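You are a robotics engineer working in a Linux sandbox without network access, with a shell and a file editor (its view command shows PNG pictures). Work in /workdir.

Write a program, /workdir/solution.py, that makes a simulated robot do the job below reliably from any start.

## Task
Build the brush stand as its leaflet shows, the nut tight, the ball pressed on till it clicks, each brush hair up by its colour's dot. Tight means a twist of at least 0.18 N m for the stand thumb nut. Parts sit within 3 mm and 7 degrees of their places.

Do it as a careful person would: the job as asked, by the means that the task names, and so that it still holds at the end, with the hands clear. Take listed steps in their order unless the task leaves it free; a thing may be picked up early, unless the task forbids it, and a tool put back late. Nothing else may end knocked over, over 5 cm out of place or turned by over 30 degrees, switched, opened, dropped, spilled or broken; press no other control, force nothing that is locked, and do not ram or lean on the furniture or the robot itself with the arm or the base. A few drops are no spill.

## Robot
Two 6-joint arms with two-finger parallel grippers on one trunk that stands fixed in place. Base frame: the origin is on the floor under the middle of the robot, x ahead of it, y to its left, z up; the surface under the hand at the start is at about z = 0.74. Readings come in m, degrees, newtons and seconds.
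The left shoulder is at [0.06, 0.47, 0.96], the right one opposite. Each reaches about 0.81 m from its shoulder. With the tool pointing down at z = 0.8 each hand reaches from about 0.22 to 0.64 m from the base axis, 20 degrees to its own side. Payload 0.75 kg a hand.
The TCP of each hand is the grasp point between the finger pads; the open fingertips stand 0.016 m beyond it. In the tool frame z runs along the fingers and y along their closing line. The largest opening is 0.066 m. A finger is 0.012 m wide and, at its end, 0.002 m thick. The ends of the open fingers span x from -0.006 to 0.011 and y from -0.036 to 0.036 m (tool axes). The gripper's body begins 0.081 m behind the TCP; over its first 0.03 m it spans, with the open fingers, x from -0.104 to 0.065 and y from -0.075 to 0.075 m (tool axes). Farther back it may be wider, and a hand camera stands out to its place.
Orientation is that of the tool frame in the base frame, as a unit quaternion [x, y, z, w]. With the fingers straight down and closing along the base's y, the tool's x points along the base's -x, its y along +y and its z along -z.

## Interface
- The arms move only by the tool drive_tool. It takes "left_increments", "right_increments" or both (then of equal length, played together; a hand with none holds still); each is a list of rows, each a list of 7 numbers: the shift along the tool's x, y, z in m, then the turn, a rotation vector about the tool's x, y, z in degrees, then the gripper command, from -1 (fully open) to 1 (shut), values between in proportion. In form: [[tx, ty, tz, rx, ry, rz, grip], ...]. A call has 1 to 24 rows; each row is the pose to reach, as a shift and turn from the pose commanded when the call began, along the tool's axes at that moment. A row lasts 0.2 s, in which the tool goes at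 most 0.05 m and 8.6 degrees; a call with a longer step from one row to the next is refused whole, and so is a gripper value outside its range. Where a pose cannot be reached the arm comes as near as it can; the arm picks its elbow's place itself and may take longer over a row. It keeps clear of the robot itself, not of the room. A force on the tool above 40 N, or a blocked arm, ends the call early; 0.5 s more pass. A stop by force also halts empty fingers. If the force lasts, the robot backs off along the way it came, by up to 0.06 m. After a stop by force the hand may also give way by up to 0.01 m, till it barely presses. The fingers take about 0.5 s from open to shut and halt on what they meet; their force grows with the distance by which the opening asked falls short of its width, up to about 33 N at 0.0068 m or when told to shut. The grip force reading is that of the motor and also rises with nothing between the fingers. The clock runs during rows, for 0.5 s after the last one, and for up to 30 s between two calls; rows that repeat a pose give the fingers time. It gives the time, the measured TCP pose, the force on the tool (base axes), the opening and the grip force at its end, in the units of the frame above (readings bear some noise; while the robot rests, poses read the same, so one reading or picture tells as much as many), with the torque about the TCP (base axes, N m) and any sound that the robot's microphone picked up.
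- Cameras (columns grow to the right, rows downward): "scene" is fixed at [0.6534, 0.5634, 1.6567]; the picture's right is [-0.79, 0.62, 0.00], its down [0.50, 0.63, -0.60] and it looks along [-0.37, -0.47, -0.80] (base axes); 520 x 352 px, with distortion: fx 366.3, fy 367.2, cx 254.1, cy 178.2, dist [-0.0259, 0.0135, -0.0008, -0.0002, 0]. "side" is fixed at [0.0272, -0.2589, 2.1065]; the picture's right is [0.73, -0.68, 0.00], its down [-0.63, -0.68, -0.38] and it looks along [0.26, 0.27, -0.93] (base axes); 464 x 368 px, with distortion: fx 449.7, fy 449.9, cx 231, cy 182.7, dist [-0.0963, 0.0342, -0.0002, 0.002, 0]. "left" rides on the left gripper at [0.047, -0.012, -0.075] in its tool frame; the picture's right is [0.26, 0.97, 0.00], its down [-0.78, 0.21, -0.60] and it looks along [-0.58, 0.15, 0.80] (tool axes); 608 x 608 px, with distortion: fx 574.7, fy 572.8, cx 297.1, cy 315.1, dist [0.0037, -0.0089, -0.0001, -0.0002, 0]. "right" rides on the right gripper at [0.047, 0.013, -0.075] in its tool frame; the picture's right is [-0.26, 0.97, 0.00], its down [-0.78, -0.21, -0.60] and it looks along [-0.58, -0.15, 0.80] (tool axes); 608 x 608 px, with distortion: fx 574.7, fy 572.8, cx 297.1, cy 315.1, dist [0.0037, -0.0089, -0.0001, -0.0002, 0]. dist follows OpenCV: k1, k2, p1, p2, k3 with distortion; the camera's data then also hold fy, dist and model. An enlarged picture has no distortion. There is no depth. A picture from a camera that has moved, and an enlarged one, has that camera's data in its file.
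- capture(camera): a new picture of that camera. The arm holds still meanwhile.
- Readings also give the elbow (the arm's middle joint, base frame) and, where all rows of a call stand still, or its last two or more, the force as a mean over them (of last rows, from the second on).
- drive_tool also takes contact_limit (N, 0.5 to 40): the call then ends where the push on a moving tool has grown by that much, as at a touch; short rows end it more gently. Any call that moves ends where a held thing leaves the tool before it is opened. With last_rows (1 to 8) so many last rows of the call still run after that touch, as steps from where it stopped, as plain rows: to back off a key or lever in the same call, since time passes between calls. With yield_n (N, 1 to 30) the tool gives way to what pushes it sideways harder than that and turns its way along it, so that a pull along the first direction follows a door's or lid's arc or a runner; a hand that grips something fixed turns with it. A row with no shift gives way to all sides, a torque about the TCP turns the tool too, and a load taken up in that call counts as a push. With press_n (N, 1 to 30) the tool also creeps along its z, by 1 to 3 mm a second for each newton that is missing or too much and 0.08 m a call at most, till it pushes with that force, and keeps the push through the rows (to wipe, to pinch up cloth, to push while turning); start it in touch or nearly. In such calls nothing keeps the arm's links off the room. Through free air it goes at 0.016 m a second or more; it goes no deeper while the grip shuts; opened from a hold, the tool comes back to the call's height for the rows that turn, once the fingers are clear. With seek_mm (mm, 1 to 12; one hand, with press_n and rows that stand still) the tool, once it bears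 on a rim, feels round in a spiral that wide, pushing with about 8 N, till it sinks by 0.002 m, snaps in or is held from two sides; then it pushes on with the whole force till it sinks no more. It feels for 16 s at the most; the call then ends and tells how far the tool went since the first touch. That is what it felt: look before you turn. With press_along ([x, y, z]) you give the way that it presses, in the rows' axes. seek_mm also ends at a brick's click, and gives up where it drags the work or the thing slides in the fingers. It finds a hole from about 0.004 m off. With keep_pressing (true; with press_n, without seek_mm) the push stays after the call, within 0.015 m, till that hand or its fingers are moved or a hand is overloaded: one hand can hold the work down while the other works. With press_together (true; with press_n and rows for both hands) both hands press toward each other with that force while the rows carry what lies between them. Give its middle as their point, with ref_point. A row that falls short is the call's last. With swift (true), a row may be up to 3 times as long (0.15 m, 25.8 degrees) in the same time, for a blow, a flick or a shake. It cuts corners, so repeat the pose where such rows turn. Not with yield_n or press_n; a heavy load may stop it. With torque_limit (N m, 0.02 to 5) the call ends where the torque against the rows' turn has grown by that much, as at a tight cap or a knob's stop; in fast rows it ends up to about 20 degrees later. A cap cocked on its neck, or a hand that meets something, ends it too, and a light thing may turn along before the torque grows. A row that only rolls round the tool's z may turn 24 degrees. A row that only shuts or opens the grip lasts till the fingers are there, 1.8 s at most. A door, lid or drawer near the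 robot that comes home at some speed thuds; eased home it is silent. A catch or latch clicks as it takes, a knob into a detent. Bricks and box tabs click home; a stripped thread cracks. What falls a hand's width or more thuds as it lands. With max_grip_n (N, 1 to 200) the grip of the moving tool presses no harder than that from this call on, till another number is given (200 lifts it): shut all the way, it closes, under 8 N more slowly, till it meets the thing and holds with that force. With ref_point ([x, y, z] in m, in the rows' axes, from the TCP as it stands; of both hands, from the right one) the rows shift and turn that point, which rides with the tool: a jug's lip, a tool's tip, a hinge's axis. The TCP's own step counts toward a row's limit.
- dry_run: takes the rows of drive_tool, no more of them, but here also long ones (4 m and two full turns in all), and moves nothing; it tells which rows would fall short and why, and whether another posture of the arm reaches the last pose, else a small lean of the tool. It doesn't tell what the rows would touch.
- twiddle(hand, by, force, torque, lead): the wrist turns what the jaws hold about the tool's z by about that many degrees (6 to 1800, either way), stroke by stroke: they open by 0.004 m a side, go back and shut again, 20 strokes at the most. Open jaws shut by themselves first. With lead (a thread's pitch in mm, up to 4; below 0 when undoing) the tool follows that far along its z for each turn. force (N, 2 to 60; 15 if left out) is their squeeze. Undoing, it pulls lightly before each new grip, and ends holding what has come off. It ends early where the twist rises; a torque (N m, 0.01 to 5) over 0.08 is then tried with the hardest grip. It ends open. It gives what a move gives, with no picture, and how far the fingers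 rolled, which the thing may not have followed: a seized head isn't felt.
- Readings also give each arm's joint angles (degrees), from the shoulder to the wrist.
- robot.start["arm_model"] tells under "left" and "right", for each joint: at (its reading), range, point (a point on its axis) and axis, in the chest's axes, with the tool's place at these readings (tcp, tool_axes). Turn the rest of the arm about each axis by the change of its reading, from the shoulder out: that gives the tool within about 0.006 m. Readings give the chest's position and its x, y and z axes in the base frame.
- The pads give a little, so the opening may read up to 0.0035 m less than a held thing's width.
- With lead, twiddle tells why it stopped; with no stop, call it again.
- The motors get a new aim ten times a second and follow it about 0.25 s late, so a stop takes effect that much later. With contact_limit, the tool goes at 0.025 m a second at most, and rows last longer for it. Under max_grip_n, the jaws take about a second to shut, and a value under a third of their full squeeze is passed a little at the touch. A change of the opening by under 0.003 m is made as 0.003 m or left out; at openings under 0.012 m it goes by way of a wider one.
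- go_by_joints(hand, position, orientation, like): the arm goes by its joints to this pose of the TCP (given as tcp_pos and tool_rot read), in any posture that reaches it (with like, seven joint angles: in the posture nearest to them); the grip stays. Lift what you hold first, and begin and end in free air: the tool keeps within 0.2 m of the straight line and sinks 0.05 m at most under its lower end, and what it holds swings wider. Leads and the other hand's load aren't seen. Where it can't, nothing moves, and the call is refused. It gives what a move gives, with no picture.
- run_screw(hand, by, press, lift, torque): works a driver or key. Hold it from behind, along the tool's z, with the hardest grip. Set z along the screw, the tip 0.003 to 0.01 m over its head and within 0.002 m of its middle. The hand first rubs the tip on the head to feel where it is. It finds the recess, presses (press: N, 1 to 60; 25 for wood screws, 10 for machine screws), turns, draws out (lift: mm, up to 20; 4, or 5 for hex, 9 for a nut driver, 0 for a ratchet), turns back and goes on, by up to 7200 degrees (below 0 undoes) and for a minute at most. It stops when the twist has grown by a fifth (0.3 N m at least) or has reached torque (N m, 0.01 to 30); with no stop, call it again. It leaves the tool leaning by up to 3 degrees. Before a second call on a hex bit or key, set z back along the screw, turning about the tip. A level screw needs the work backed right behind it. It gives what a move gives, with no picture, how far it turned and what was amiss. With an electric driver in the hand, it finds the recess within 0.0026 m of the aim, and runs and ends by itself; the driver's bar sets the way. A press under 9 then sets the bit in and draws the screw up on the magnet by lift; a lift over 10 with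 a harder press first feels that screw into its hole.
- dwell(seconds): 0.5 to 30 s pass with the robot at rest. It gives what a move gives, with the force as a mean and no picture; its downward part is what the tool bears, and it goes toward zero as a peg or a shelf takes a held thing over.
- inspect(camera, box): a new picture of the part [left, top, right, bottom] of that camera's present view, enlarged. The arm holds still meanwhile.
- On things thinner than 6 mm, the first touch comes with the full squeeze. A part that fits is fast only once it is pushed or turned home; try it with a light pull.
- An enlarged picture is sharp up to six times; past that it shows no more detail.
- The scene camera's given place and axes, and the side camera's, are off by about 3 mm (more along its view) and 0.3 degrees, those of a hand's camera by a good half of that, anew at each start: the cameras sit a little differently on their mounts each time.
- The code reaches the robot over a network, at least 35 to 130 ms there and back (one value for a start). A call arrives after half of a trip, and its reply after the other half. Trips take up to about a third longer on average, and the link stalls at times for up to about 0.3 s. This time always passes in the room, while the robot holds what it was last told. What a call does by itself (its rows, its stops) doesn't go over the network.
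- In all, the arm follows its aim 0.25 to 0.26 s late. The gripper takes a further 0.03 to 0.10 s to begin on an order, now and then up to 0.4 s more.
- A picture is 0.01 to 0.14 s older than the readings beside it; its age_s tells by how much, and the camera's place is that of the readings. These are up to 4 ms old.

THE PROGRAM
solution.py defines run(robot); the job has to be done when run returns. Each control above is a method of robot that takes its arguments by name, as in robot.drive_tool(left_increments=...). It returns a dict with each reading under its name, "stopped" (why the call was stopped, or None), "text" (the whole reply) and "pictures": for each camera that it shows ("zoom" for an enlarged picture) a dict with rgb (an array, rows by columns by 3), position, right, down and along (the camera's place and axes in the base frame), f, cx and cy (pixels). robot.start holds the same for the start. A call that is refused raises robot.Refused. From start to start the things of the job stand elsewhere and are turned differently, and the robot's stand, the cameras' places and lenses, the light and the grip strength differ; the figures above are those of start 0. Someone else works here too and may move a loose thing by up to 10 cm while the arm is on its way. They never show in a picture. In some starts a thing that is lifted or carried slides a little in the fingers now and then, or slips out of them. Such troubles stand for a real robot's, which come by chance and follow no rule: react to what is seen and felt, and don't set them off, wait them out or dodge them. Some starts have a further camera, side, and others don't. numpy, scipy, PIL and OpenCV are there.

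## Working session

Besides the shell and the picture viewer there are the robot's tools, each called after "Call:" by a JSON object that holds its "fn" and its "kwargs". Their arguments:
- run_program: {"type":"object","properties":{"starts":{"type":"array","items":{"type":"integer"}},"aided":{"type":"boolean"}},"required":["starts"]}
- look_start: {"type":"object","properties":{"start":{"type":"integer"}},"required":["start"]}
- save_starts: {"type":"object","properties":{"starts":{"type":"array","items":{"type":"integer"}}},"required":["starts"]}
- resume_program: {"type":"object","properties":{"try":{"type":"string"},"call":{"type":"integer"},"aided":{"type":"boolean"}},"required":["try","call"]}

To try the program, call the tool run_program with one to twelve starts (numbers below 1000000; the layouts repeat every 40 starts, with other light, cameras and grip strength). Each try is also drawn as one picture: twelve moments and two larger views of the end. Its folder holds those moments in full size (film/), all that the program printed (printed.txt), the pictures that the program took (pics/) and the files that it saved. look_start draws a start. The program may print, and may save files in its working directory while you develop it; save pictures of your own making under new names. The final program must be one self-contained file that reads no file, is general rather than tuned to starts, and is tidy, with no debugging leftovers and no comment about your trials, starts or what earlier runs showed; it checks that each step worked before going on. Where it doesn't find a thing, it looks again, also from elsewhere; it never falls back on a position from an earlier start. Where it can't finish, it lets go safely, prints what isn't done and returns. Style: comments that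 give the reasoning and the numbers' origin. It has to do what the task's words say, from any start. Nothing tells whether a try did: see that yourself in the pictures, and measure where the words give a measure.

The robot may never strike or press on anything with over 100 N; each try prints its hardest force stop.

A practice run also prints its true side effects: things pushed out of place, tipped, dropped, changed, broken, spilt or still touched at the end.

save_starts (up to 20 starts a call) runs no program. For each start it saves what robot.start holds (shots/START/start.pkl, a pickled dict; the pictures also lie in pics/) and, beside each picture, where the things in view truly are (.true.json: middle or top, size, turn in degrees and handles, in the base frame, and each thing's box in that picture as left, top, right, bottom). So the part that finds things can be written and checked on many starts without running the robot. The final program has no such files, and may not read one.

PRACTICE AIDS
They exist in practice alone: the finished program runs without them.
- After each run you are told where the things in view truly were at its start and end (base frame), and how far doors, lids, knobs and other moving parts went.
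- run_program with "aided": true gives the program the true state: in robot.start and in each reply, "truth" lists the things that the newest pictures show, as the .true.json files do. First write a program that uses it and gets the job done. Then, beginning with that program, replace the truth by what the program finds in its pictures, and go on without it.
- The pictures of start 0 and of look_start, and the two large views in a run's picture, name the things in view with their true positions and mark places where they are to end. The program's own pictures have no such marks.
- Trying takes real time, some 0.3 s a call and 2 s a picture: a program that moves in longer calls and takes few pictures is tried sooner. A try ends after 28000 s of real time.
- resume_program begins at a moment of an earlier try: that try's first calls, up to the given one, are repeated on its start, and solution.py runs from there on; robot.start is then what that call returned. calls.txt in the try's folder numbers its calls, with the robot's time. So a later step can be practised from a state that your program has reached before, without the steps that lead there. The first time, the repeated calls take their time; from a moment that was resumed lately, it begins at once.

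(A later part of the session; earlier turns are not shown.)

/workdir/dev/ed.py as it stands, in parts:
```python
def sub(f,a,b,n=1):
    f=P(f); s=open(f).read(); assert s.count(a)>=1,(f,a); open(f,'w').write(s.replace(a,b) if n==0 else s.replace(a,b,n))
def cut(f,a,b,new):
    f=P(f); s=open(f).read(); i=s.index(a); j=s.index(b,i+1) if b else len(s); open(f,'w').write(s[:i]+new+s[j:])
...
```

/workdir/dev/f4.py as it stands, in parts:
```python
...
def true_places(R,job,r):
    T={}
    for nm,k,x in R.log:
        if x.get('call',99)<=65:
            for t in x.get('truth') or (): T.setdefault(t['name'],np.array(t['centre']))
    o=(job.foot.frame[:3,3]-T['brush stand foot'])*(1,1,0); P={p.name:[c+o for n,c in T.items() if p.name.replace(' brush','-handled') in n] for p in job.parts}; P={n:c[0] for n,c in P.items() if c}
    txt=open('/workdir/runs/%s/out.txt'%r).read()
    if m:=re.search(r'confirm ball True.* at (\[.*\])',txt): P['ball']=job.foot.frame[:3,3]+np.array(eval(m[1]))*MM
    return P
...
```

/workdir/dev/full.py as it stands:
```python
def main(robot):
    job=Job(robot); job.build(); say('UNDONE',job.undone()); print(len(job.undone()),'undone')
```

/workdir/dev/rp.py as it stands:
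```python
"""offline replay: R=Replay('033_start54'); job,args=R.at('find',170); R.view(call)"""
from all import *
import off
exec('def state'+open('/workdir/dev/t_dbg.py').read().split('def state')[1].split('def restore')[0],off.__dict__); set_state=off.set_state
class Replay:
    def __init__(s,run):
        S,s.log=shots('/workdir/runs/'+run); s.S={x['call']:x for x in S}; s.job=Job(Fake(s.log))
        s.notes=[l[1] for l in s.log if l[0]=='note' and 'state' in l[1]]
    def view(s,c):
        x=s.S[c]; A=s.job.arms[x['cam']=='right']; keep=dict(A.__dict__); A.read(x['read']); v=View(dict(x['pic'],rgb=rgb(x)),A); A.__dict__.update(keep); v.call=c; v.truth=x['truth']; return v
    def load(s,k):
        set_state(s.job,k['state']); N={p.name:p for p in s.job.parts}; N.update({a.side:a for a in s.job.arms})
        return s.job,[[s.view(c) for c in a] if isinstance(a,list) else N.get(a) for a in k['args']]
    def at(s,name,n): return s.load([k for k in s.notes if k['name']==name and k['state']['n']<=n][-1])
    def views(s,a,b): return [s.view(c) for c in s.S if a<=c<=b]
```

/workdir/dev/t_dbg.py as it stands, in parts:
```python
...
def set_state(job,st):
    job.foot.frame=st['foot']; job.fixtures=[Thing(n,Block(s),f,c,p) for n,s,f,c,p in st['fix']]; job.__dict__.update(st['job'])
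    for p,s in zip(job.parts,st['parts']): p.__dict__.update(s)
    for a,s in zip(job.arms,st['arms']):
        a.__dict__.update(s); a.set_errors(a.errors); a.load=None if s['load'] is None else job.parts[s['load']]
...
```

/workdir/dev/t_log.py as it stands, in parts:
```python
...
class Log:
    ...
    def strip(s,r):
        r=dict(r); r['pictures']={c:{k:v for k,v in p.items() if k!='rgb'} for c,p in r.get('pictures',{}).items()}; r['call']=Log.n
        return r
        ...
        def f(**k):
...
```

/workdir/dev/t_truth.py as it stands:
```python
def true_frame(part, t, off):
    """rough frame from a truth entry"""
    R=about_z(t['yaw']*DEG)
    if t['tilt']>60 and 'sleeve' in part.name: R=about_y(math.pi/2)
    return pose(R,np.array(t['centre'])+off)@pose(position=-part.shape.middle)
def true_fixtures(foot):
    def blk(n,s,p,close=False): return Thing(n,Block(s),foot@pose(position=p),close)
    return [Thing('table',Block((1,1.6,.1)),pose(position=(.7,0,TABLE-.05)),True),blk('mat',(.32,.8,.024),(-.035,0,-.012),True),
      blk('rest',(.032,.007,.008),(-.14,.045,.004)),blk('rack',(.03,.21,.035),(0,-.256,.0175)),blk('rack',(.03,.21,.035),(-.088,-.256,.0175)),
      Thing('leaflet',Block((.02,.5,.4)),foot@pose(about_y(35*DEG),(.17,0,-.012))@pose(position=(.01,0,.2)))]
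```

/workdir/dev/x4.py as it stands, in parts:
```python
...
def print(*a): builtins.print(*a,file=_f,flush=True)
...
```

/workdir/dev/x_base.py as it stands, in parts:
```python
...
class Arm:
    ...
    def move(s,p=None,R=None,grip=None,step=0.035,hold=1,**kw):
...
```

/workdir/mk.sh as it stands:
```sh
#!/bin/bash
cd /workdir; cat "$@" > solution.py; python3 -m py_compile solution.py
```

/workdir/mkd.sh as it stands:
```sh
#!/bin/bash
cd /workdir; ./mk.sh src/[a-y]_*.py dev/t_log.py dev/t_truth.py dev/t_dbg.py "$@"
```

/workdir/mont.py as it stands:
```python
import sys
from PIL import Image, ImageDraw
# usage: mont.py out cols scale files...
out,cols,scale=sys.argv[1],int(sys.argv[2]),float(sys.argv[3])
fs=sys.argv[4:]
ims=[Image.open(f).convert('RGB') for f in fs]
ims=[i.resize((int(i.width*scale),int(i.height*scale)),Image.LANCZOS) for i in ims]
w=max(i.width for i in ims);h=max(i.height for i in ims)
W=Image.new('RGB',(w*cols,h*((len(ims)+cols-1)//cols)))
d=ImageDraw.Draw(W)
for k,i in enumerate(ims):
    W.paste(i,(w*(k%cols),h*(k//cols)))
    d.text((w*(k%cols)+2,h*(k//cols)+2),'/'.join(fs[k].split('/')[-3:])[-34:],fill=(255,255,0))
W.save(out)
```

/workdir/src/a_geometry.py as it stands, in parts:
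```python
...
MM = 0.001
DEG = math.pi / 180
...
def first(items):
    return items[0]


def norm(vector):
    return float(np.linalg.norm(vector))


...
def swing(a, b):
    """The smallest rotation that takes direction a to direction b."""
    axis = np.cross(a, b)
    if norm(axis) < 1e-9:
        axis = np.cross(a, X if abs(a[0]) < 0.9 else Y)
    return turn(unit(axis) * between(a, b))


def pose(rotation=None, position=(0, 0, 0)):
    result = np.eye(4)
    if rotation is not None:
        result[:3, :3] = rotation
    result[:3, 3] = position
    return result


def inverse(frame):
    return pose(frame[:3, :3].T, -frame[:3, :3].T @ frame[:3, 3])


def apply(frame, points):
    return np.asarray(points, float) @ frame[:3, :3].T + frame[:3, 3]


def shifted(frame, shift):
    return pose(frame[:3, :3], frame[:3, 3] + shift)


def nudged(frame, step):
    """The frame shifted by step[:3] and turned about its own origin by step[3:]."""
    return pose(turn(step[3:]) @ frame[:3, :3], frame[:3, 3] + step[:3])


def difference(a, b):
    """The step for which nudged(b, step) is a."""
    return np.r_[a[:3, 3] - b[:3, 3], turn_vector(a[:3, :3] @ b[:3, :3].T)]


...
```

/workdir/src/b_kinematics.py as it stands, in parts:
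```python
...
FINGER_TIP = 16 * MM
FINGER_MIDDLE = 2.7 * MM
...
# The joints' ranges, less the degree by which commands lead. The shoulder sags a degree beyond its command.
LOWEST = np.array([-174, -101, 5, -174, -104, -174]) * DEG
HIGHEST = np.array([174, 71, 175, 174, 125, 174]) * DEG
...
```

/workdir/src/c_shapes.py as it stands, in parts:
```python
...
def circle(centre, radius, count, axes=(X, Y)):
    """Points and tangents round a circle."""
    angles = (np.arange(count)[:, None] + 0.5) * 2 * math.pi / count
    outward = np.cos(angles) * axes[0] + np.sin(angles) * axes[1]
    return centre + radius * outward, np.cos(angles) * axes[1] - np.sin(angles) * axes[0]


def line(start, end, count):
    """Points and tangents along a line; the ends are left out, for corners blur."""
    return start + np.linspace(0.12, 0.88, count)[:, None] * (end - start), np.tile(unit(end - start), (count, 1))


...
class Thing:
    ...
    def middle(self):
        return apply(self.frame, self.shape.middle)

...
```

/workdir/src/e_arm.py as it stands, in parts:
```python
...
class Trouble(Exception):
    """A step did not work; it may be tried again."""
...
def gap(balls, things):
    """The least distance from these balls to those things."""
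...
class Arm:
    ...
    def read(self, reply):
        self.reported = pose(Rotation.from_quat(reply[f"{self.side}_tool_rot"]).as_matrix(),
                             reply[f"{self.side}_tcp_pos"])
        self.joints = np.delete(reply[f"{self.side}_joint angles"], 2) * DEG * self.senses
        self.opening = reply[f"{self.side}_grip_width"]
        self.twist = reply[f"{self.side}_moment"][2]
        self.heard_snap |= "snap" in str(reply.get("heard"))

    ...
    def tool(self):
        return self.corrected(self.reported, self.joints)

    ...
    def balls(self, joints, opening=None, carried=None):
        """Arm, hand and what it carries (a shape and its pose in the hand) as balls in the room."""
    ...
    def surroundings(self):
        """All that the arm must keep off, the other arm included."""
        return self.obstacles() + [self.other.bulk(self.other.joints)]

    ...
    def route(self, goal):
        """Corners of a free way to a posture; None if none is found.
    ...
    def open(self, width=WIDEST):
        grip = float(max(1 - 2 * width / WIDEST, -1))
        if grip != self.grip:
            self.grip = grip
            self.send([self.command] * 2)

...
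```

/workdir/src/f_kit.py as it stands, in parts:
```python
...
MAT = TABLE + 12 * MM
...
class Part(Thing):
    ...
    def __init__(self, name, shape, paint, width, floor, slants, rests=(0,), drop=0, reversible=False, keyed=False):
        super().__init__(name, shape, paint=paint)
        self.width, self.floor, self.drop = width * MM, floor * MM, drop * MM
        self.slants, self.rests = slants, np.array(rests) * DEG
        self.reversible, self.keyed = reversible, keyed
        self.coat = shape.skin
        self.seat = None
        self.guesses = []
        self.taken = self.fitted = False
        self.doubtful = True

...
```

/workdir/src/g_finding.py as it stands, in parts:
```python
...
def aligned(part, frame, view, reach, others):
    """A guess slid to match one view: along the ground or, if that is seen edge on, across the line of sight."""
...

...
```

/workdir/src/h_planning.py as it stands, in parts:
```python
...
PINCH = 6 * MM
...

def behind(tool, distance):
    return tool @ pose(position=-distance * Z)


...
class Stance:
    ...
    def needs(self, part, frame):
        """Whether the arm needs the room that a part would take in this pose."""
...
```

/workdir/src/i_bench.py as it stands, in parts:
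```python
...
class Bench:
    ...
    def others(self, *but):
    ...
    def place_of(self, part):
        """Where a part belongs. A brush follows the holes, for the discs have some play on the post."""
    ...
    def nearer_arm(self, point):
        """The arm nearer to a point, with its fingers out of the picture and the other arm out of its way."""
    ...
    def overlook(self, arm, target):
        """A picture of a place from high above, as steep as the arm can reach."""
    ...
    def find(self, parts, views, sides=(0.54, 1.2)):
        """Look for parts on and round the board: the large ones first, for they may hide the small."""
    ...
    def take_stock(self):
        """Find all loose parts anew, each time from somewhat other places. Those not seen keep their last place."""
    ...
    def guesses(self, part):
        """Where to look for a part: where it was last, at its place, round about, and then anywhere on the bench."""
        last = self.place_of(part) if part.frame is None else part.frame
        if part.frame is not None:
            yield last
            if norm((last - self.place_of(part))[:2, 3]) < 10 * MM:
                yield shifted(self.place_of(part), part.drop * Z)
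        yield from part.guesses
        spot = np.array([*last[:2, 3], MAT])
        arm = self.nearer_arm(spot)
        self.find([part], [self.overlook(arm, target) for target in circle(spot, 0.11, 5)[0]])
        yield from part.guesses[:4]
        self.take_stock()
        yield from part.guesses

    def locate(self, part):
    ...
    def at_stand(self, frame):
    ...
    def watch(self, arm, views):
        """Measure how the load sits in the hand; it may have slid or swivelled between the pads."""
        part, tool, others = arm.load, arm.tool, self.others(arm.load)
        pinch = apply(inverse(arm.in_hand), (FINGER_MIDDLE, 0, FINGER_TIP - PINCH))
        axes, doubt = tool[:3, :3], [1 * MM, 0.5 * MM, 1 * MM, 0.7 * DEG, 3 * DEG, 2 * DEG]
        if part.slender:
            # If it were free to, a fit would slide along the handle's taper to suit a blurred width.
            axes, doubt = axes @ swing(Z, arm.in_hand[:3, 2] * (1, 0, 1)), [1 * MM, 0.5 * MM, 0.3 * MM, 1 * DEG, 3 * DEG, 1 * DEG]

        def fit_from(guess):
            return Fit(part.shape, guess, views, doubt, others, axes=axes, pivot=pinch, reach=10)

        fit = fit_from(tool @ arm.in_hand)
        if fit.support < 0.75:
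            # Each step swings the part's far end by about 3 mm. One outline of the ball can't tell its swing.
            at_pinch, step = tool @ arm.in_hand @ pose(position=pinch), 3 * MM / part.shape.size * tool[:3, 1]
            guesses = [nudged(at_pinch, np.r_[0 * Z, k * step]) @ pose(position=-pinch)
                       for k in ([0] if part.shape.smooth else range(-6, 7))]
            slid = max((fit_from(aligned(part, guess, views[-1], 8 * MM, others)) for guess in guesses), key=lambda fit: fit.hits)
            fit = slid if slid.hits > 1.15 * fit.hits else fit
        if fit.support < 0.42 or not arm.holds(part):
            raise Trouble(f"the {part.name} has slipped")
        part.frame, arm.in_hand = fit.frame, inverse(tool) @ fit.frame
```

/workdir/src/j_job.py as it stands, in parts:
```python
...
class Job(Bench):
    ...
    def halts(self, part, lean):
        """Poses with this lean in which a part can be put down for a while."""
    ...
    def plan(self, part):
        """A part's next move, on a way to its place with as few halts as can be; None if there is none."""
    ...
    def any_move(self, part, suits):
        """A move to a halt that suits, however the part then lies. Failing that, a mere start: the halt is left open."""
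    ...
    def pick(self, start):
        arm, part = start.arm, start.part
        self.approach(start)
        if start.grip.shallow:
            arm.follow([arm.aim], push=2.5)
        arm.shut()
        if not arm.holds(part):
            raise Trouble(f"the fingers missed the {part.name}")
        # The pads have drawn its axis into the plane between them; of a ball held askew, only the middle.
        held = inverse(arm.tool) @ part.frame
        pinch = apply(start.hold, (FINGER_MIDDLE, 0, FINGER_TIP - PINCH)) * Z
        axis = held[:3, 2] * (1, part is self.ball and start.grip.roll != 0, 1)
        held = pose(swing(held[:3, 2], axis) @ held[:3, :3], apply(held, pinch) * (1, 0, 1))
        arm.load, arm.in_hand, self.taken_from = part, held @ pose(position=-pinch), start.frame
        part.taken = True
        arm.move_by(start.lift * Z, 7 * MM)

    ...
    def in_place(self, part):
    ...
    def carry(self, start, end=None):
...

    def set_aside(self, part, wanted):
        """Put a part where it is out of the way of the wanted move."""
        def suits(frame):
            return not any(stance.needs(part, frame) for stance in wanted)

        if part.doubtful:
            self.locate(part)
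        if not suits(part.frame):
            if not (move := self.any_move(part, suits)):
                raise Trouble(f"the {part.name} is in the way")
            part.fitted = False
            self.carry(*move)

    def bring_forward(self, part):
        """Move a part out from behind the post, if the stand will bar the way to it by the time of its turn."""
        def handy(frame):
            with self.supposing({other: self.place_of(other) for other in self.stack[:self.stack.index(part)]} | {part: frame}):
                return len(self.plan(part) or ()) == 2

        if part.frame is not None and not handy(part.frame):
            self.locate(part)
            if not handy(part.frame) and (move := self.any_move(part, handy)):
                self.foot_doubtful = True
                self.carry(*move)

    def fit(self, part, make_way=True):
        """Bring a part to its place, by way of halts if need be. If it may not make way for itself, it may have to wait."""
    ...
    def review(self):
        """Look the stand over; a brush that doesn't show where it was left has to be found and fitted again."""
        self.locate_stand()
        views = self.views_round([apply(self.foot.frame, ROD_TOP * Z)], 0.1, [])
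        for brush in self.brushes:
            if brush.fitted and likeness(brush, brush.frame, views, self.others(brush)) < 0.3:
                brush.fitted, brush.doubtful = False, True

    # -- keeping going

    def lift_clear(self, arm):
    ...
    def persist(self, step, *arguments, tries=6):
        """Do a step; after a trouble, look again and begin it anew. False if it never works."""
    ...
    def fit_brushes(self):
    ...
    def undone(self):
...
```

```bash
cd /workdir && cat > /tmp/e.py <<'E'
from ed import *
sub('h','''def behind(tool, distance):''','''def between_pads(held, askew):
    """A pose in the hand, once the pads have drawn the axis into the plane between them; if askew, only the middle."""
    pinch = apply(inverse(held), (FINGER_MIDDLE, 0, FINGER_TIP - PINCH)) * Z
    rotation = swing(held[:3, 2], held[:3, 2] * (1, askew, 1)) @ held[:3, :3]
    return pose(rotation, apply(held, pinch) * (1, 0, 1)) @ pose(position=-pinch)


def behind(tool, distance):''')
cut('j','''        # The pads have drawn its axis into the plane''','''        part.taken = True''','''        arm.load, self.taken_from = part, start.frame
        arm.in_hand = between_pads(inverse(arm.tool) @ part.frame, part is self.ball and start.grip.roll != 0)
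''')
sub('i','''            slid = max((fit_from(aligned(part, guess, views[-1], 8 * MM, others)) for guess in guesses), key=lambda fit: fit.hits)
''','''            guesses += [shifted(tool @ arm.in_hand, -sunk * MM * Z) for sunk in (3, 6, 9, 12)]
            guesses = [inverse(tool) @ aligned(part, guess, views[-1], 8 * MM, others) for guess in guesses]
            slid = max((fit_from(tool @ between_pads(guess, part.shape.smooth)) for guess in guesses), key=lambda fit: fit.hits)
''')
sub('b','''LOWEST = np.array([-174, -101, 5, -174''','''# The elbow is kept 10 degrees from straight, where it might fold the wrong way.
LOWEST = np.array([-174, -101, 21, -174''')
E
cat dev/ed.py; ./py /tmp/e.py; sed -n '/def pick/,/def post_watcher/p' src/j_job.py; cat dev/all.py
cat > dev/wt.py <<'E'
from rp import *
import sys
for run in sys.argv[1:]:
    R=Replay(run); old=open('/workdir/runs/%s/out.txt'%run).read().split('\n')
    for k in [k for k in R.notes if k['name']=='watch']:
        n=k['state']['n']; line=[l for l in old if l.startswith('[%d]'%n) and 'watch' in l][0]
        if 'TROUBLE' not in line and float(line.split()[2].split('/')[0])>=0.75 and 'SLID' not in line: continue
        job,(arm,views)=R.load(k); b=arm.in_hand; p=arm.load
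        try: job.watch(arm,views); d=difference(arm.in_hand,b); res='%s %s'%((d[:3]*1e3).round(1),(d[3:]/DEG).round(1))
        except Trouble as e: res='TROUBLE'; d=None
        import re
        o=re.findall(r'\[([-\d. ]+)\]',line)
        same=d is not None and 'TROUBLE' not in line and norm(np.array(o[1].split(),float)-d[:3]*1e3)<0.6
        if not same: print(run,p.name,res,'  | OLD',re.sub(' +',' ',line)[:110])
E
./py dev/wt.py 047_start125 047_start136 047_start123 047_start131 047_start167 046_start127 046_start124 046_start128
```

```text
def sub(f,a,b,n=1):
    f=P(f); s=open(f).read(); assert s.count(a)>=1,(f,a); open(f,'w').write(s.replace(a,b) if n==0 else s.replace(a,b,n))
def cut(f,a,b,new):
    f=P(f); s=open(f).read(); i=s.index(a); j=s.index(b,i+1) if b else len(s); open(f,'w').write(s[:i]+new+s[j:])
def P(f):
    import glob
    return glob.glob('/workdir/src/%s_*.py'%f)[0] if len(f)==1 else '/workdir/'+f
    def pick(self, start):
        arm, part = start.arm, start.part
        self.approach(start)
        if start.grip.shallow:
            arm.follow([arm.aim], push=2.5)
        arm.shut()
        if not arm.holds(part):
            raise Trouble(f"the fingers missed the {part.name}")
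        arm.load, self.taken_from = part, start.frame
        arm.in_hand = between_pads(inverse(arm.tool) @ part.frame, part is self.ball and start.grip.roll != 0)
        part.taken = True
        arm.move_by(start.lift * Z, 7 * MM)

    def post_watcher(self, end, tip):
import off,glob
off.load(*sorted(f[9:] for f in glob.glob('/workdir/src/[c-y]_*.py')))
from off import *
def calibrated(d):
    V,arms,log=views_of(d); e,foot=pickle.load(open(d+'/cal.pkl','rb'))
    for k in arms: arms[k].set_errors(e[k]); arms[k].mount_doubt=2*MM
    for v in V: v.relocate()
    return V,arms,log,foot
047_start125 socket disc [2.6 0.1 7. ] [-0.6 -2.1 -0.6]   | OLD [210] TROUBLE in watch : the socket disc has slipped [0.33, 0.32, 0.26]
047_start125 socket disc [3.1 0.1 7. ] [-0.6 -2.  -0.5]   | OLD [216] TROUBLE in watch : the socket disc has slipped [0.3, 0.29, 0.23]
047_start125 socket disc [ 3.1 -0.   6.7] [-0.6 -2.  -0.7]   | OLD [219] TROUBLE in watch : the socket disc has slipped [0.34, 0.32, 0.32]
047_start125 socket disc [ 3.7 -0.2  6.6] [-0.5 -1.7 -0.5]   | OLD [225] TROUBLE in watch : the socket disc has slipped [0.27, 0.25, 0.29]
047_start125 orange brush [ 2.4 -1.5  6.4] [ 0.4  0.  -0.5]   | OLD [1358] watch 0.98/143 SLID [-1.9 -2.7 2.3] [ 0.4 0. -0.4] err [3.3, -1.0, 1.3] lean 1/T179
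047_start136 white brush [-2.6  0.7  5. ] [-0.1 -0.1  0.3]   | OLD [1074] TROUBLE in watch : the white brush has slipped [0.41, 0.42, 0.47]
047_start136 white brush [-1.9  0.7  4. ] [-0.  -0.4  0.1]   | OLD [1083] watch 0.66/108 SLID [-0.5 9.8 1.7] [-0.8 1.4 1.7] err [-0.8, -6.2, -0.6] lean 2/T180
047_start136 white brush [-1.3 -8.5  3. ] [ 0.6 -1.7 -1.4]   | OLD [1097] watch 0.54/121 SLID [ 2. 2.2 -5.2] [-0.7 1.6 1.3] err [1.1, -7.8, -0.2] lean 2/T178
047_start136 white brush [ -2.5 -10.5   6.5] [ 1.3 -3.  -2.6]   | OLD [1103] watch 0.70/122 [ 1. 2.8 -3.5] [-0.5 1.6 1.2] err [2.0, -8.5, -1.0] lean 2/T176
047_start136 white brush [ -8.3 -16.1  17.9] [  2.4 -10.2  -4.9]   | OLD [1117] watch 0.61/121 SLID [ -7.6 -14.8 17.6] [ 2.5 -10.8 -4.6] err [4.8, -3.2, -1.2] lean 13/T174
047_start136 white brush [-2.7 -1.4  4.2] [ 0.3 -3.1 -0.5]   | OLD [1129] watch 0.76/126 SLID [ 6.5 7.9 -12. ] [-0.9 8.8 1.7] err [0.6, -5.9, -0.6] lean 9/T172
047_start136 white brush [-1.1 -7.   2.9] [ 0.5 -1.4 -0.9]   | OLD [1137] watch 0.85/127 SLID [-1. -5.8 2.7] [ 0.5 -1.4 -0.9] err [2.7, -2.7, -1.6] lean 2/T179
047_start123 guide disc [ 0.5  0.3 -1. ] [-0.8  4.1 -0.9]   | OLD [323] watch 0.61/181 SLID [ 1.3 0.1 -1.6] [-0.1 6.6 -0.1] err [0.5, -0.0, 0.7] lean 6 yaw 0.6/T6,1
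047_start123 white brush [ 1.2 -0.2  7.2] [ 0.1 -0.1 -0.1]   | OLD [979] watch 0.80/115 SLID [-2.1 -0.1 1.9] [ 0.1 -0.1 -0.1] err [-0.6, -0.1, 0.3] lean 0/T180
047_start131 short sleeve [-18.5  -0.5  34.3] [ 0.3  9.2 -3.1]   | OLD [150] watch 0.62/73 [-0.4 -0.3 -0.1] [ 0. -0. 0.1] err [0.1, -0.2, -0.8] lean 0/T180
047_start131 short sleeve [ 1.8  0.5 -0. ] [ 0.2  4.8 -1. ]   | OLD [153] watch 0.73/72 SLID [ 2. -1.1 1.1] [ 0.5 7.1 -2.4] err [-0.1, -1.4, -2.0] lean 7/T179
047_start131 short sleeve [-2.2  0.9  6.4] [ 0.   3.2 -0.6]   | OLD [188] watch 0.60/82 SLID [ 0.1 0.1 -0.1] [ 0. -0.1 -0.3] err [-1.4, -0.5, -0.2] lean 0/T180
047_start131 short sleeve [-2.4  0.4  6.7] [-0.1  3.1 -0.7]   | OLD [193] watch 0.57/82 [-0. -0.3 0.3] [ 0.1 -0.3 -0.5] err [-1.3, -0.3, 0.0] lean 1/T180
047_start167 white brush [ 0.3  0.2 12.7] [-0.1 -1.   0. ]   | OLD [976] watch 0.84/136 SLID [-1.5 0.1 0.5] [-0.1 -0.8 0.1] err [0.5, -1.6, 0.3] lean 0/T179
046_start127 black brush [ 3.7 -0.2 -0.7] [ 0.1 -0.1 -0.1]   | OLD [936] watch 1.00/122 SLID [ 1.9 0.6 -2.5] [-0. -0.1 0. ] err [-1.4, -0.0, -0.3] lean 1/T179
046_start127 orange brush [ 6.5 -0.4  2. ] [ 0.2  0.7 -0.2]   | OLD [1149] watch 0.91/128 SLID [ 2.3 -0.1 -1.8] [ 0.1 0.8 -0.1] err [0.2, 0.3, -0.1] lean 1/T180
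046_start127 green brush [ 0.  -1.  -0.1] [ 0.4 -0.2 -0.4]   | OLD [1199] watch 0.79/135 SLID [ 0.3 1. -0.2] [-0.1 -0.4 0.1] err [-0.7, -0.8, -0.3] lean 1/T179
046_start124 short sleeve [ 8.4 -0.  -0.7] [ 0.2 19.8 -0.9]   | OLD [150] watch 0.70/90 SLID [-0.2 -0.1 -0. ] [-0. -0.8 0.5] err [-0.0, 0.6, -0.1] lean 1/T180
046_start128 ball [ 5.2 -0.9 13.3] [-0.4 -5.4 -1.4]   | OLD [867] watch 0.71/51 [-0.3 -0.1 -0.2] [ 0.1 -6. 0.2] lean 6 at [-1, 1, 159]
046_start128 orange brush [ 8.1 -0.3  3.9] [ 0.1 -0.2 -0.1]   | OLD [1254] watch 0.64/121 [ 0.2 0.1 -0.8] [-0. -0.5 0. ] err [0.7, 0.6, 0.1] lean 1/T180
```

```bash
cd /workdir && cat > /tmp/e.py <<'E'
from ed import *
cut('i','''        fit = fit_from(tool @ arm.in_hand)''','''        if fit.support < 0.42 or not arm.holds''','''        def search(guesses):
            guesses = [inverse(tool) @ aligned(part, guess, views[-1], 8 * MM, others) for guess in guesses]
            return max((fit_from(tool @ between_pads(guess, part.shape.smooth)) for guess in guesses), key=lambda fit: fit.hits)

        fit = fit_from(tool @ arm.in_hand)
        if fit.support < 0.75:
            # Each step swings the part's far end by about 3 mm. One outline of the ball can't tell its swing.
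            at_pinch, step = tool @ arm.in_hand @ pose(position=pinch), 3 * MM / part.shape.size * tool[:3, 1]
            swung = search(nudged(at_pinch, np.r_[0 * Z, k * step]) @ pose(position=-pinch)
                           for k in ([0] if part.shape.smooth else range(-6, 7)))
            fit = swung if swung.hits > 1.15 * fit.hits else fit
        if fit.support < 0.42 and part.keyed:
            # Only a dish or disc has edges enough to tell how far it has sunk away from the camera.
            fit = search(shifted(tool @ arm.in_hand, -depth * MM * Z) for depth in (3, 6, 9, 12))
''')
E
./py /tmp/e.py; ./py dev/wt.py 047_start125 047_start136 047_start123 047_start131 047_start167 046_start127 046_start124 046_start128 046_start120 046_start121 046_start129 047_start132 047_start133 047_start135| cut -c1-200
```

```text
047_start125 socket disc [2.6 0.1 7. ] [-0.6 -2.1 -0.6]   | OLD [210] TROUBLE in watch : the socket disc has slipped [0.33, 0.32, 0.26]
047_start125 socket disc [3.1 0.1 7. ] [-0.6 -2.  -0.5]   | OLD [216] TROUBLE in watch : the socket disc has slipped [0.3, 0.29, 0.23]
047_start125 socket disc [ 3.1 -0.   6.7] [-0.6 -2.  -0.7]   | OLD [219] TROUBLE in watch : the socket disc has slipped [0.34, 0.32, 0.32]
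047_start125 socket disc [ 3.7 -0.2  6.6] [-0.5 -1.7 -0.5]   | OLD [225] TROUBLE in watch : the socket disc has slipped [0.27, 0.25, 0.29]
047_start125 orange brush [-2.1 -1.4  2.5] [ 0.4  0.  -0.5]   | OLD [1358] watch 0.98/143 SLID [-1.9 -2.7 2.3] [ 0.4 0. -0.4] err [3.3, -1.0, 1.3] lean 1/T179
047_start136 white brush [-2.6  0.7  5. ] [-0.1 -0.1  0.3]   | OLD [1074] TROUBLE in watch : the white brush has slipped [0.41, 0.42, 0.47]
047_start136 white brush [-1.9  0.7  4. ] [-0.  -0.4  0.1]   | OLD [1083] watch 0.66/108 SLID [-0.5 9.8 1.7] [-0.8 1.4 1.7] err [-0.8, -6.2, -0.6] lean 2/T180
047_start136 white brush [-1.3 -8.5  3. ] [ 0.6 -1.7 -1.4]   | OLD [1097] watch 0.54/121 SLID [ 2. 2.2 -5.2] [-0.7 1.6 1.3] err [1.1, -7.8, -0.2] lean 2/T178
047_start136 white brush [ -2.5 -10.5   6.5] [ 1.3 -3.  -2.6]   | OLD [1103] watch 0.70/122 [ 1. 2.8 -3.5] [-0.5 1.6 1.2] err [2.0, -8.5, -1.0] lean 2/T176
047_start136 white brush [ -8.3 -16.1  17.9] [  2.4 -10.2  -4.9]   | OLD [1117] watch 0.61/121 SLID [ -7.6 -14.8 17.6] [ 2.5 -10.8 -4.6] err [4.8, -3.2, -1.2] lean 13/T174
047_start136 white brush [-2.7 -1.4  4.2] [ 0.3 -3.1 -0.5]   | OLD [1129] watch 0.76/126 SLID [ 6.5 7.9 -12. ] [-0.9 8.8 1.7] err [0.6, -5.9, -0.6] lean 9/T172
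047_start136 white brush [-1.1 -7.   2.9] [ 0.5 -1.4 -0.9]   | OLD [1137] watch 0.85/127 SLID [-1. -5.8 2.7] [ 0.5 -1.4 -0.9] err [2.7, -2.7, -1.6] lean 2/T179
047_start123 guide disc [ 0.5  0.3 -1. ] [-0.8  4.1 -0.9]   | OLD [323] watch 0.61/181 SLID [ 1.3 0.1 -1.6] [-0.1 6.6 -0.1] err [0.5, -0.0, 0.7] lean 6 yaw 0.6/T6,1
047_start131 short sleeve [ 1.8  0.5 -0. ] [ 0.2  4.8 -1. ]   | OLD [153] watch 0.73/72 SLID [ 2. -1.1 1.1] [ 0.5 7.1 -2.4] err [-0.1, -1.4, -2.0] lean 7/T179
046_start127 green brush [ 0.  -1.  -0.1] [ 0.4 -0.2 -0.4]   | OLD [1199] watch 0.79/135 SLID [ 0.3 1. -0.2] [-0.1 -0.4 0.1] err [-0.7, -0.8, -0.3] lean 1/T179
046_start124 short sleeve [ 8.4 -0.  -0.7] [ 0.2 19.8 -0.9]   | OLD [150] watch 0.70/90 SLID [-0.2 -0.1 -0. ] [-0. -0.8 0.5] err [-0.0, 0.6, -0.1] lean 1/T180
046_start120 white brush [-3.1 -1.1  3.3] [ 0.4  0.3 -0.4]   | OLD [902] watch 0.81/112 SLID [-3. -0.3 3.2] [ 0.4 0.3 -0.4] err [0.0, 1.2, 0.8] lean 1/T180
046_start129 black brush [ 2.5  0.5 -3.7] [-0.2  0.1  0.2]   | OLD [872] watch 0.97/134 SLID [ 2.2 1.1 -3.5] [-0.2 0.1 0.2] err [-0.4, -0.4, 1.2] lean 1/T179
047_start133 white brush [-1.2  1.3  2.9] [-0.3  0.2  0.6]   | OLD [937] watch 0.90/93 SLID [-1.1 0.9 2.3] [-0.3 0.2 0.6] err [0.9, -0.3, -0.4] lean 1/T179
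047_start135 short sleeve [ 1.9 -0.6  0.6] [ 0.1  5.  -0.6]   | OLD [194] watch 0.91/86 SLID [1.8 0.4 0.6] [ 0.1 4.9 -0.5] err [-0.0, -0.8, -0.6] lean 4/T180
047_start135 black brush [ 1.8  0.3 -3.6] [-0.1  0.3  0.1]   | OLD [898] watch 1.00/117 SLID [ 1.3 1.1 -2.7] [-0.1 0.3 0.1] err [-1.5, -0.7, -0.0] lean 0/T179
047_start135 red brush [ 1.3  1.  -3.3] [-0.3 -0.9  0.6]   | OLD [1103] watch 0.85/111 SLID [ 0.1 -4. -0.7] [ 0.6 -2.2 -1.2] err [1.4, 0.4, 0.6] lean 3/T179
```

```bash
cd /workdir && cat > /tmp/e.py <<'E'
from ed import *
cut('i','''        def search(guesses):''','''        fit = fit_from(tool @ arm.in_hand)''','''        def search(guesses):
            guesses = [aligned(part, guess, views[-1], 8 * MM, others) for guess in guesses]
            if part.slender:
                guesses = [tool @ between_pads(inverse(tool) @ guess) for guess in guesses]
            return max(map(fit_from, guesses), key=lambda fit: fit.hits)

''')
sub('h','def between_pads(held, askew):','def between_pads(held, askew=False):')
E
./py /tmp/e.py; grep -h "watch 0" runs/04[5-7]_*/out.txt | python -c "
import sys,re,collections,numpy as np
D=[]
for l in sys.stdin:
    m=re.search(r'watch ([\d.]+)/(\d+) (SLID)?.*err \[(.*?)\] lean (\d+).*/T(\d+)',l)
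    if m:
        e=np.array(m[4].split(','),float); a=int(m[5]); t=int(m[6]); f=lambda x:min(x,180-x)
        D.append((abs(f(a)-f(t)),np.hypot(*e[:2]),l.strip()))
print(len(D),collections.Counter(d[0] for d in D))
for d in D:
    if d[0]>2: print(re.sub(' +',' ',d[2])[:130])
"; python mont.py /tmp/m.png 4 0.62 runs/047_start131/dbg_0{150,153,188}_watch.jpg runs/047_start135/dbg_0194_watch.jpg
```

```text
798 Counter({0: 676, 1: 107, 2: 6, 4: 5, 6: 1, 8: 1, 5: 1, 7: 1})
[98] watch 0.80/106 SLID [-0.7 -0.1 0.2] [-0.1 5.5 0.6] err [1.6, -1.9, -1.5] lean 85/T89
[101] watch 0.69/107 [-0.2 -0. -0. ] [ 0. -0.1 0. ] err [1.1, -1.1, -1.4] lean 90/T94
[153] watch 0.73/72 SLID [ 2. -1.1 1.1] [ 0.5 7.1 -2.4] err [-0.1, -1.4, -2.0] lean 7/T179
[156] watch 0.78/75 [-0.6 -0.3 0.1] [-0.1 2.4 1.1] err [-0.1, -1.1, -2.8] lean 3/T173
[159] watch 0.75/75 [-0.2 -0. 0.2] [-0. 0.1 0.4] err [-0.4, -2.3, -2.8] lean 1/T171
[194] watch 0.91/86 SLID [1.8 0.4 0.6] [ 0.1 4.9 -0.5] err [-0.0, -0.8, -0.6] lean 4/T180
[199] watch 0.88/86 [-0.2 0.1 0.1] [-0. -0.1 0.2] err [-0.2, -1.3, -0.9] lean 0/T176
[1107] watch 0.62/125 [-0.3 -0.6 1.3] [ 0.1 -0.5 -0.3] err [1.8, -8.6, -1.3] lean 1/T174
[1117] watch 0.61/121 SLID [ -7.6 -14.8 17.6] [ 2.5 -10.8 -4.6] err [4.8, -3.2, -1.2] lean 13/T174
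```

View /tmp/m.png

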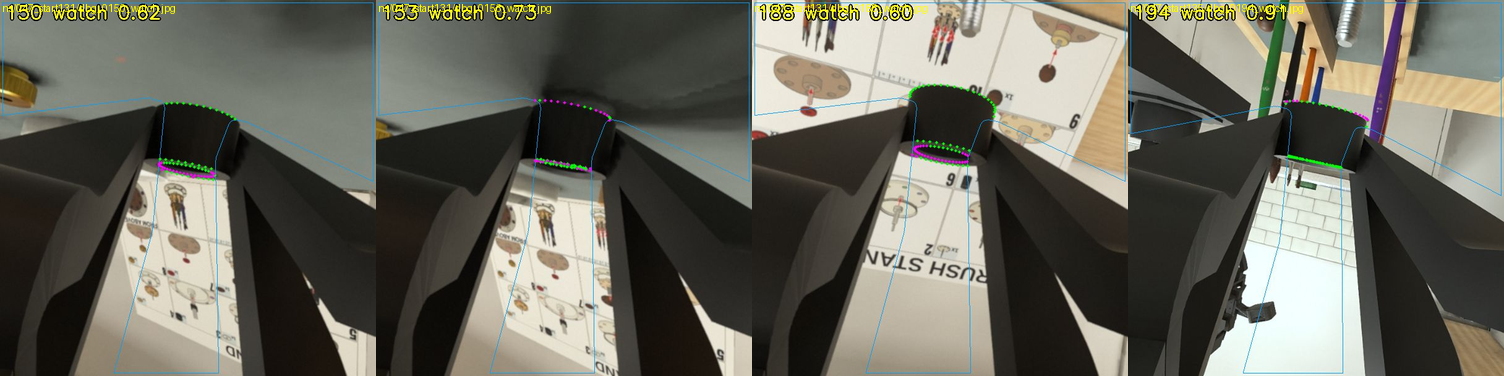

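```bash
cd /workdir && cat > /tmp/e.py <<'E'
from ed import *
cut('j','''    def set_aside(self, part, wanted):''','''    def bring_forward''','''    def set_aside(self, part, wanted):
        """Put a part where it is out of the way of the wanted move. If brushes hem it in, they have to go first."""
        def move_off(thing):
            return self.any_move(thing, lambda frame: not any(stance.needs(thing, frame) for stance in wanted)
                                 and (thing is part or apart(frame) > 0.12))

        def apart(frame):
            return norm((frame - part.frame)[:2, 3])

        if part.doubtful:
            self.locate(part)
        neighbours = [brush for brush in self.others(part) if brush.slender and apart(brush.frame) < 0.12]
        while any(stance.needs(part, part.frame) for stance in wanted):
            choice = [part, *sorted(neighbours, key=lambda brush: apart(brush.frame))]
            if not (move := next(filter(None, map(move_off, choice)), None)):
                raise Trouble(f"the {part.name} is in the way")
            move[0].part.fitted = False
            self.carry(*move)
            if move[0].part is part:
                return
            neighbours.remove(move[0].part)

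''')
cut('i','''        last = self.place_of(part) if part.frame is None else part.frame''','''        self.take_stock()
        yield from part.guesses''','''        if part.frame is not None:
            part.last_seen = part.middle
            yield part.frame
            if norm((part.last_seen - self.place_of(part)[:3, 3])[:2]) < 10 * MM:
                yield shifted(self.place_of(part), part.drop * Z)
        earlier = part.guesses
        if part.last_seen is not None:
            arm = self.nearer_arm(spot := np.array([*part.last_seen[:2], MAT]))
            self.find([part], [self.overlook(arm, target) for target in circle(spot, 0.11, 5)[0]])
        yield from part.guesses[:4] + earlier
''')
sub('f','''        self.guesses = []
''','''        self.guesses, self.last_seen = [], None
''')
sub('j','''        """Look the stand over; a brush that doesn't show where it was left has to be found and fitted again."""''','''        """Look the stand over; a brush that doesn't show where it was left is looked for."""''')
sub('j','''                brush.fitted, brush.doubtful = False, True
''','''                brush.fitted, brush.doubtful = False, True
                self.locate(brush)
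                brush.fitted = self.in_place(brush)
''')
E
./py /tmp/e.py; sed -n '/def guesses/,/def move_stand/p' src/i_bench.py; cat dev/mc2.py; cat > /tmp/a.py <<'E'
from rp import *
import time
R=Replay('047_start125')
job,a=R.at('approach',1009)
p=job.brushes[2]
m=job.plan(p); s=m[0]; A=s.arm
print(A.side,s.grip,(s.behind/DEG).round(),(A.joints/DEG).round(),s.opening,(A.other.joints/DEG).round())
job,a=R.at('recover',1013)
print((A.joints/DEG).round(),A.opening,(A.other.joints/DEG).round())
for t in A.surroundings():
    g=gap(A.balls(s.behind),[t])
    if g<.025: print(t.name,round(g*1e3,1))
t=time.time(); print(A.route(s.behind) is not None,time.time()-t)
E
./py /tmp/a.py
```

```text
    def guesses(self, part):
        """Where to look for a part: where it was last, at its place, round about, and then anywhere on the bench."""
        if part.frame is not None:
            part.last_seen = part.middle
            yield part.frame
            if norm((part.last_seen - self.place_of(part)[:3, 3])[:2]) < 10 * MM:
                yield shifted(self.place_of(part), part.drop * Z)
        earlier = part.guesses
        if part.last_seen is not None:
            arm = self.nearer_arm(spot := np.array([*part.last_seen[:2], MAT]))
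            self.find([part], [self.overlook(arm, target) for target in circle(spot, 0.11, 5)[0]])
        yield from part.guesses[:4] + earlier
        self.take_stock()
        yield from part.guesses

    def locate(self, part):
        tried = []
        for guess in self.guesses(part):
            middle, part.frame = apply(guess, part.shape.middle), None
            if all(norm(middle - other) > 10 * MM for other in tried):
                tried.append(middle)
                part.frame = guess
                if self.confirm(part):
                    part.guesses = []
                    return
        raise Trouble(f"the {part.name} is not to be seen")

    def move_stand(self, frame):
"""each layout's own parts (and the ball at the sleeves' places)"""
from mc import *
def forward(job,p):
    def handy(frame):
        with job.supposing({o: job.place_of(o) for o in job.stack[:job.stack.index(p)]} | {p: frame}): return len(job.plan(p) or ())==2
    if p in job.stack[3:] and not handy(p.frame) and (m:=job.any_move(p,handy)): p.frame=(m[1] if len(m)>1 else down(job,m[0])).frame; print("  ",len(m),m[0].hold[2,1].round(2),round(m[0].strain+m[0].crowding)); return ['fwd']
    return []
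if __name__=='__main__':
  rng=np.random.default_rng(0)
  for n in eval(sys.argv[1]):
    for i in eval(sys.argv[2]):
        job=make(n); p=job.stack[i]
        if i==7:
            q=max(job.stack[1],job.stack[3],key=lambda q:0 if q.frame is None else min(norm(q.middle-a.shoulder) for a in job.arms)); at=np.array({5:(.683,-.082,0),6:(.639,.065,0)}.get(n,q.middle)); q.frame=None
            p.frame=resting(p.shape,about_z(rng.uniform(0,6.28))@about_y(rng.choice(p.rests)),ground(at,job.others()))
        if p.frame is None: continue
        at=p.middle.round(3); l=between(p.axis,Z)/DEG; t=time.time(); r=forward(job,p); upto(job,p); r+=solve(job,p)
        if len(r)>1+(i==7) or 'FAIL' in r: print(n,p.name[:6],at,'lean %.0f'%l,*r,'%.0fs'%(time.time()-t),flush=True)
right Grip(slant=88, floor=0.108, shallow=False, roll=0) [ 37.  38. 122.  -4. -68.   5.] [ 29.  45.  45.  39.  75. -70.] 0.024 [ -58.   34.   88.   76.   60. -114.]
[ 29.  45.  44.  39.  74. -69.] 0.0339 [  1. -30. 114.  -2.  95.  -0.]
near rack 21.7
blue brush 10.6
green brush 21.1
red brush 18.6
False 49.82589149475098
```

```bash
cd /workdir && cat > dev/dry.py <<'E'
"""dry run of the planning from a logged state: dry.py RUN name call"""
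from rp import *
import sys,time
def dry(job):
    def carry(start,end=None):
        p=start.part
        if end is None: p.frame=job.halts(p,0)[0]
        else: p.frame=end.frame
        p.taken=True
        if job.at_stand(p.frame): p.frame=shifted(p.frame,-p.drop*Z)
        print('  carry',p.name,start.arm.side,round(start.grip.slant),'->',p.frame[:3,3].round(3),'HOME' if job.in_place(p) else 'halt','%.1f'%(start.strain+start.crowding),'%.0fs'%time.process_time(),flush=True)
    job.carry=carry; job.locate=lambda p:None; job.locate_stand=job.review=job.recover=job.take_stock=lambda:None
if __name__=='__main__':
    R=Replay(sys.argv[1]); job,a=R.load([k for k in R.notes if k['name']==sys.argv[2] and k['state']['n']>=int(sys.argv[3])][0]); dry(job)
    if not job.ball.fitted: print(job.persist(job.fit,job.ball))
    job.fit_brushes(); print(job.undone())
E
timeout 550 ./py dev/dry.py 047_start125 plan 819
```

```text
  carry orange brush right 50 -> [0.501 0.031 0.799] halt 0.4 61s
  carry black brush right 50 -> [0.478 0.083 0.799] halt 0.4 96s
  carry red brush right 30 -> [ 0.43  -0.161  0.754] halt 0.2 98sTraceback (most recent call last):
  File "/workdir/dev/dry.py", line 15, in <module>
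    if not job.ball.fitted: print(job.persist(job.fit,job.ball))
                                  ~~~~~~~~~~~^^^^^^^^^^^^^^^^^^
  File "src/j_job.py", line 489, in persist
    step(*arguments)
    ~~~~^^^^^^^^^^^^
  File "src/j_job.py", line 328, in fit
    self.carry(*move)
    ~~~~~~~~~~^^^^^^^
  File "/workdir/dev/dry.py", line 7, in carry
    if end is None: p.frame=job.halts(p,0)[0]
                            ~~~~~~~~~~~~~~^^^
IndexError: list index out of range
```

```bash
cd /workdir && sed -i "s/Thing(n,Block(s),f,c,p)/Thing(n,(Slab if n in('table','board') else Block)(s),f,c,p)/" dev/t_dbg.py && timeout 570 ./py dev/dry.py 047_start125 plan 819
```

```text
  carry orange brush right 50 -> [0.501 0.031 0.799] halt 0.4 58s
  carry black brush right 50 -> [0.478 0.083 0.799] halt 0.4 95s
  carry red brush right 30 -> [ 0.43  -0.161  0.754] halt 0.2 96s
  carry ball right 160 -> [0.366 0.005 0.752] halt 10.0 103s
  carry ball left 45 -> [0.515 0.068 0.889] HOME 0.4 104s
True
  carry black brush left 45 -> [0.529 0.105 0.799] HOME 0.2 104s
  carry purple brush right 30 -> [ 0.432 -0.216  0.754] halt 0.3 110s
  carry purple brush right 78 -> [0.499 0.105 0.799] HOME 0.3 110s
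  carry red brush right 65 -> [0.552 0.054 0.799] HOME 0.3 112s
  carry blue brush right 45 -> [0.478 0.083 0.799] HOME 0.3 112s
  carry orange brush right 45 -> [0.531 0.032 0.799] HOME 0.0 113s
  carry green brush right 45 -> [0.478 0.052 0.799] HOME 0.3 114s
  carry yellow brush right 45 -> [0.501 0.031 0.799] HOME 0.3 117s
  carry yellow brush right 50 -> [ 0.429 -0.106  0.754] halt 1.0 134s
  carry orange brush right 50 -> [ 0.433 -0.271  0.754] halt 0.3 139s
  carry red brush right 70 -> [ 0.432 -0.216  0.754] halt 0.5 143s
  carry white brush right 78 -> [0.552 0.084 0.799] HOME 0.4 144s
  carry red brush right 55 -> [0.552 0.054 0.799] HOME 0.3 145s
  carry orange brush right 45 -> [0.531 0.032 0.799] HOME 0.3 145s
  carry yellow brush right 45 -> [0.501 0.031 0.799] HOME 0.3 148s
['the ball has not clicked']
```

```bash
cd /workdir && ./mkd.sh dev/full.py && python -c "import ast;ast.parse(open('solution.py').read())"
```

```text
(no output)
```

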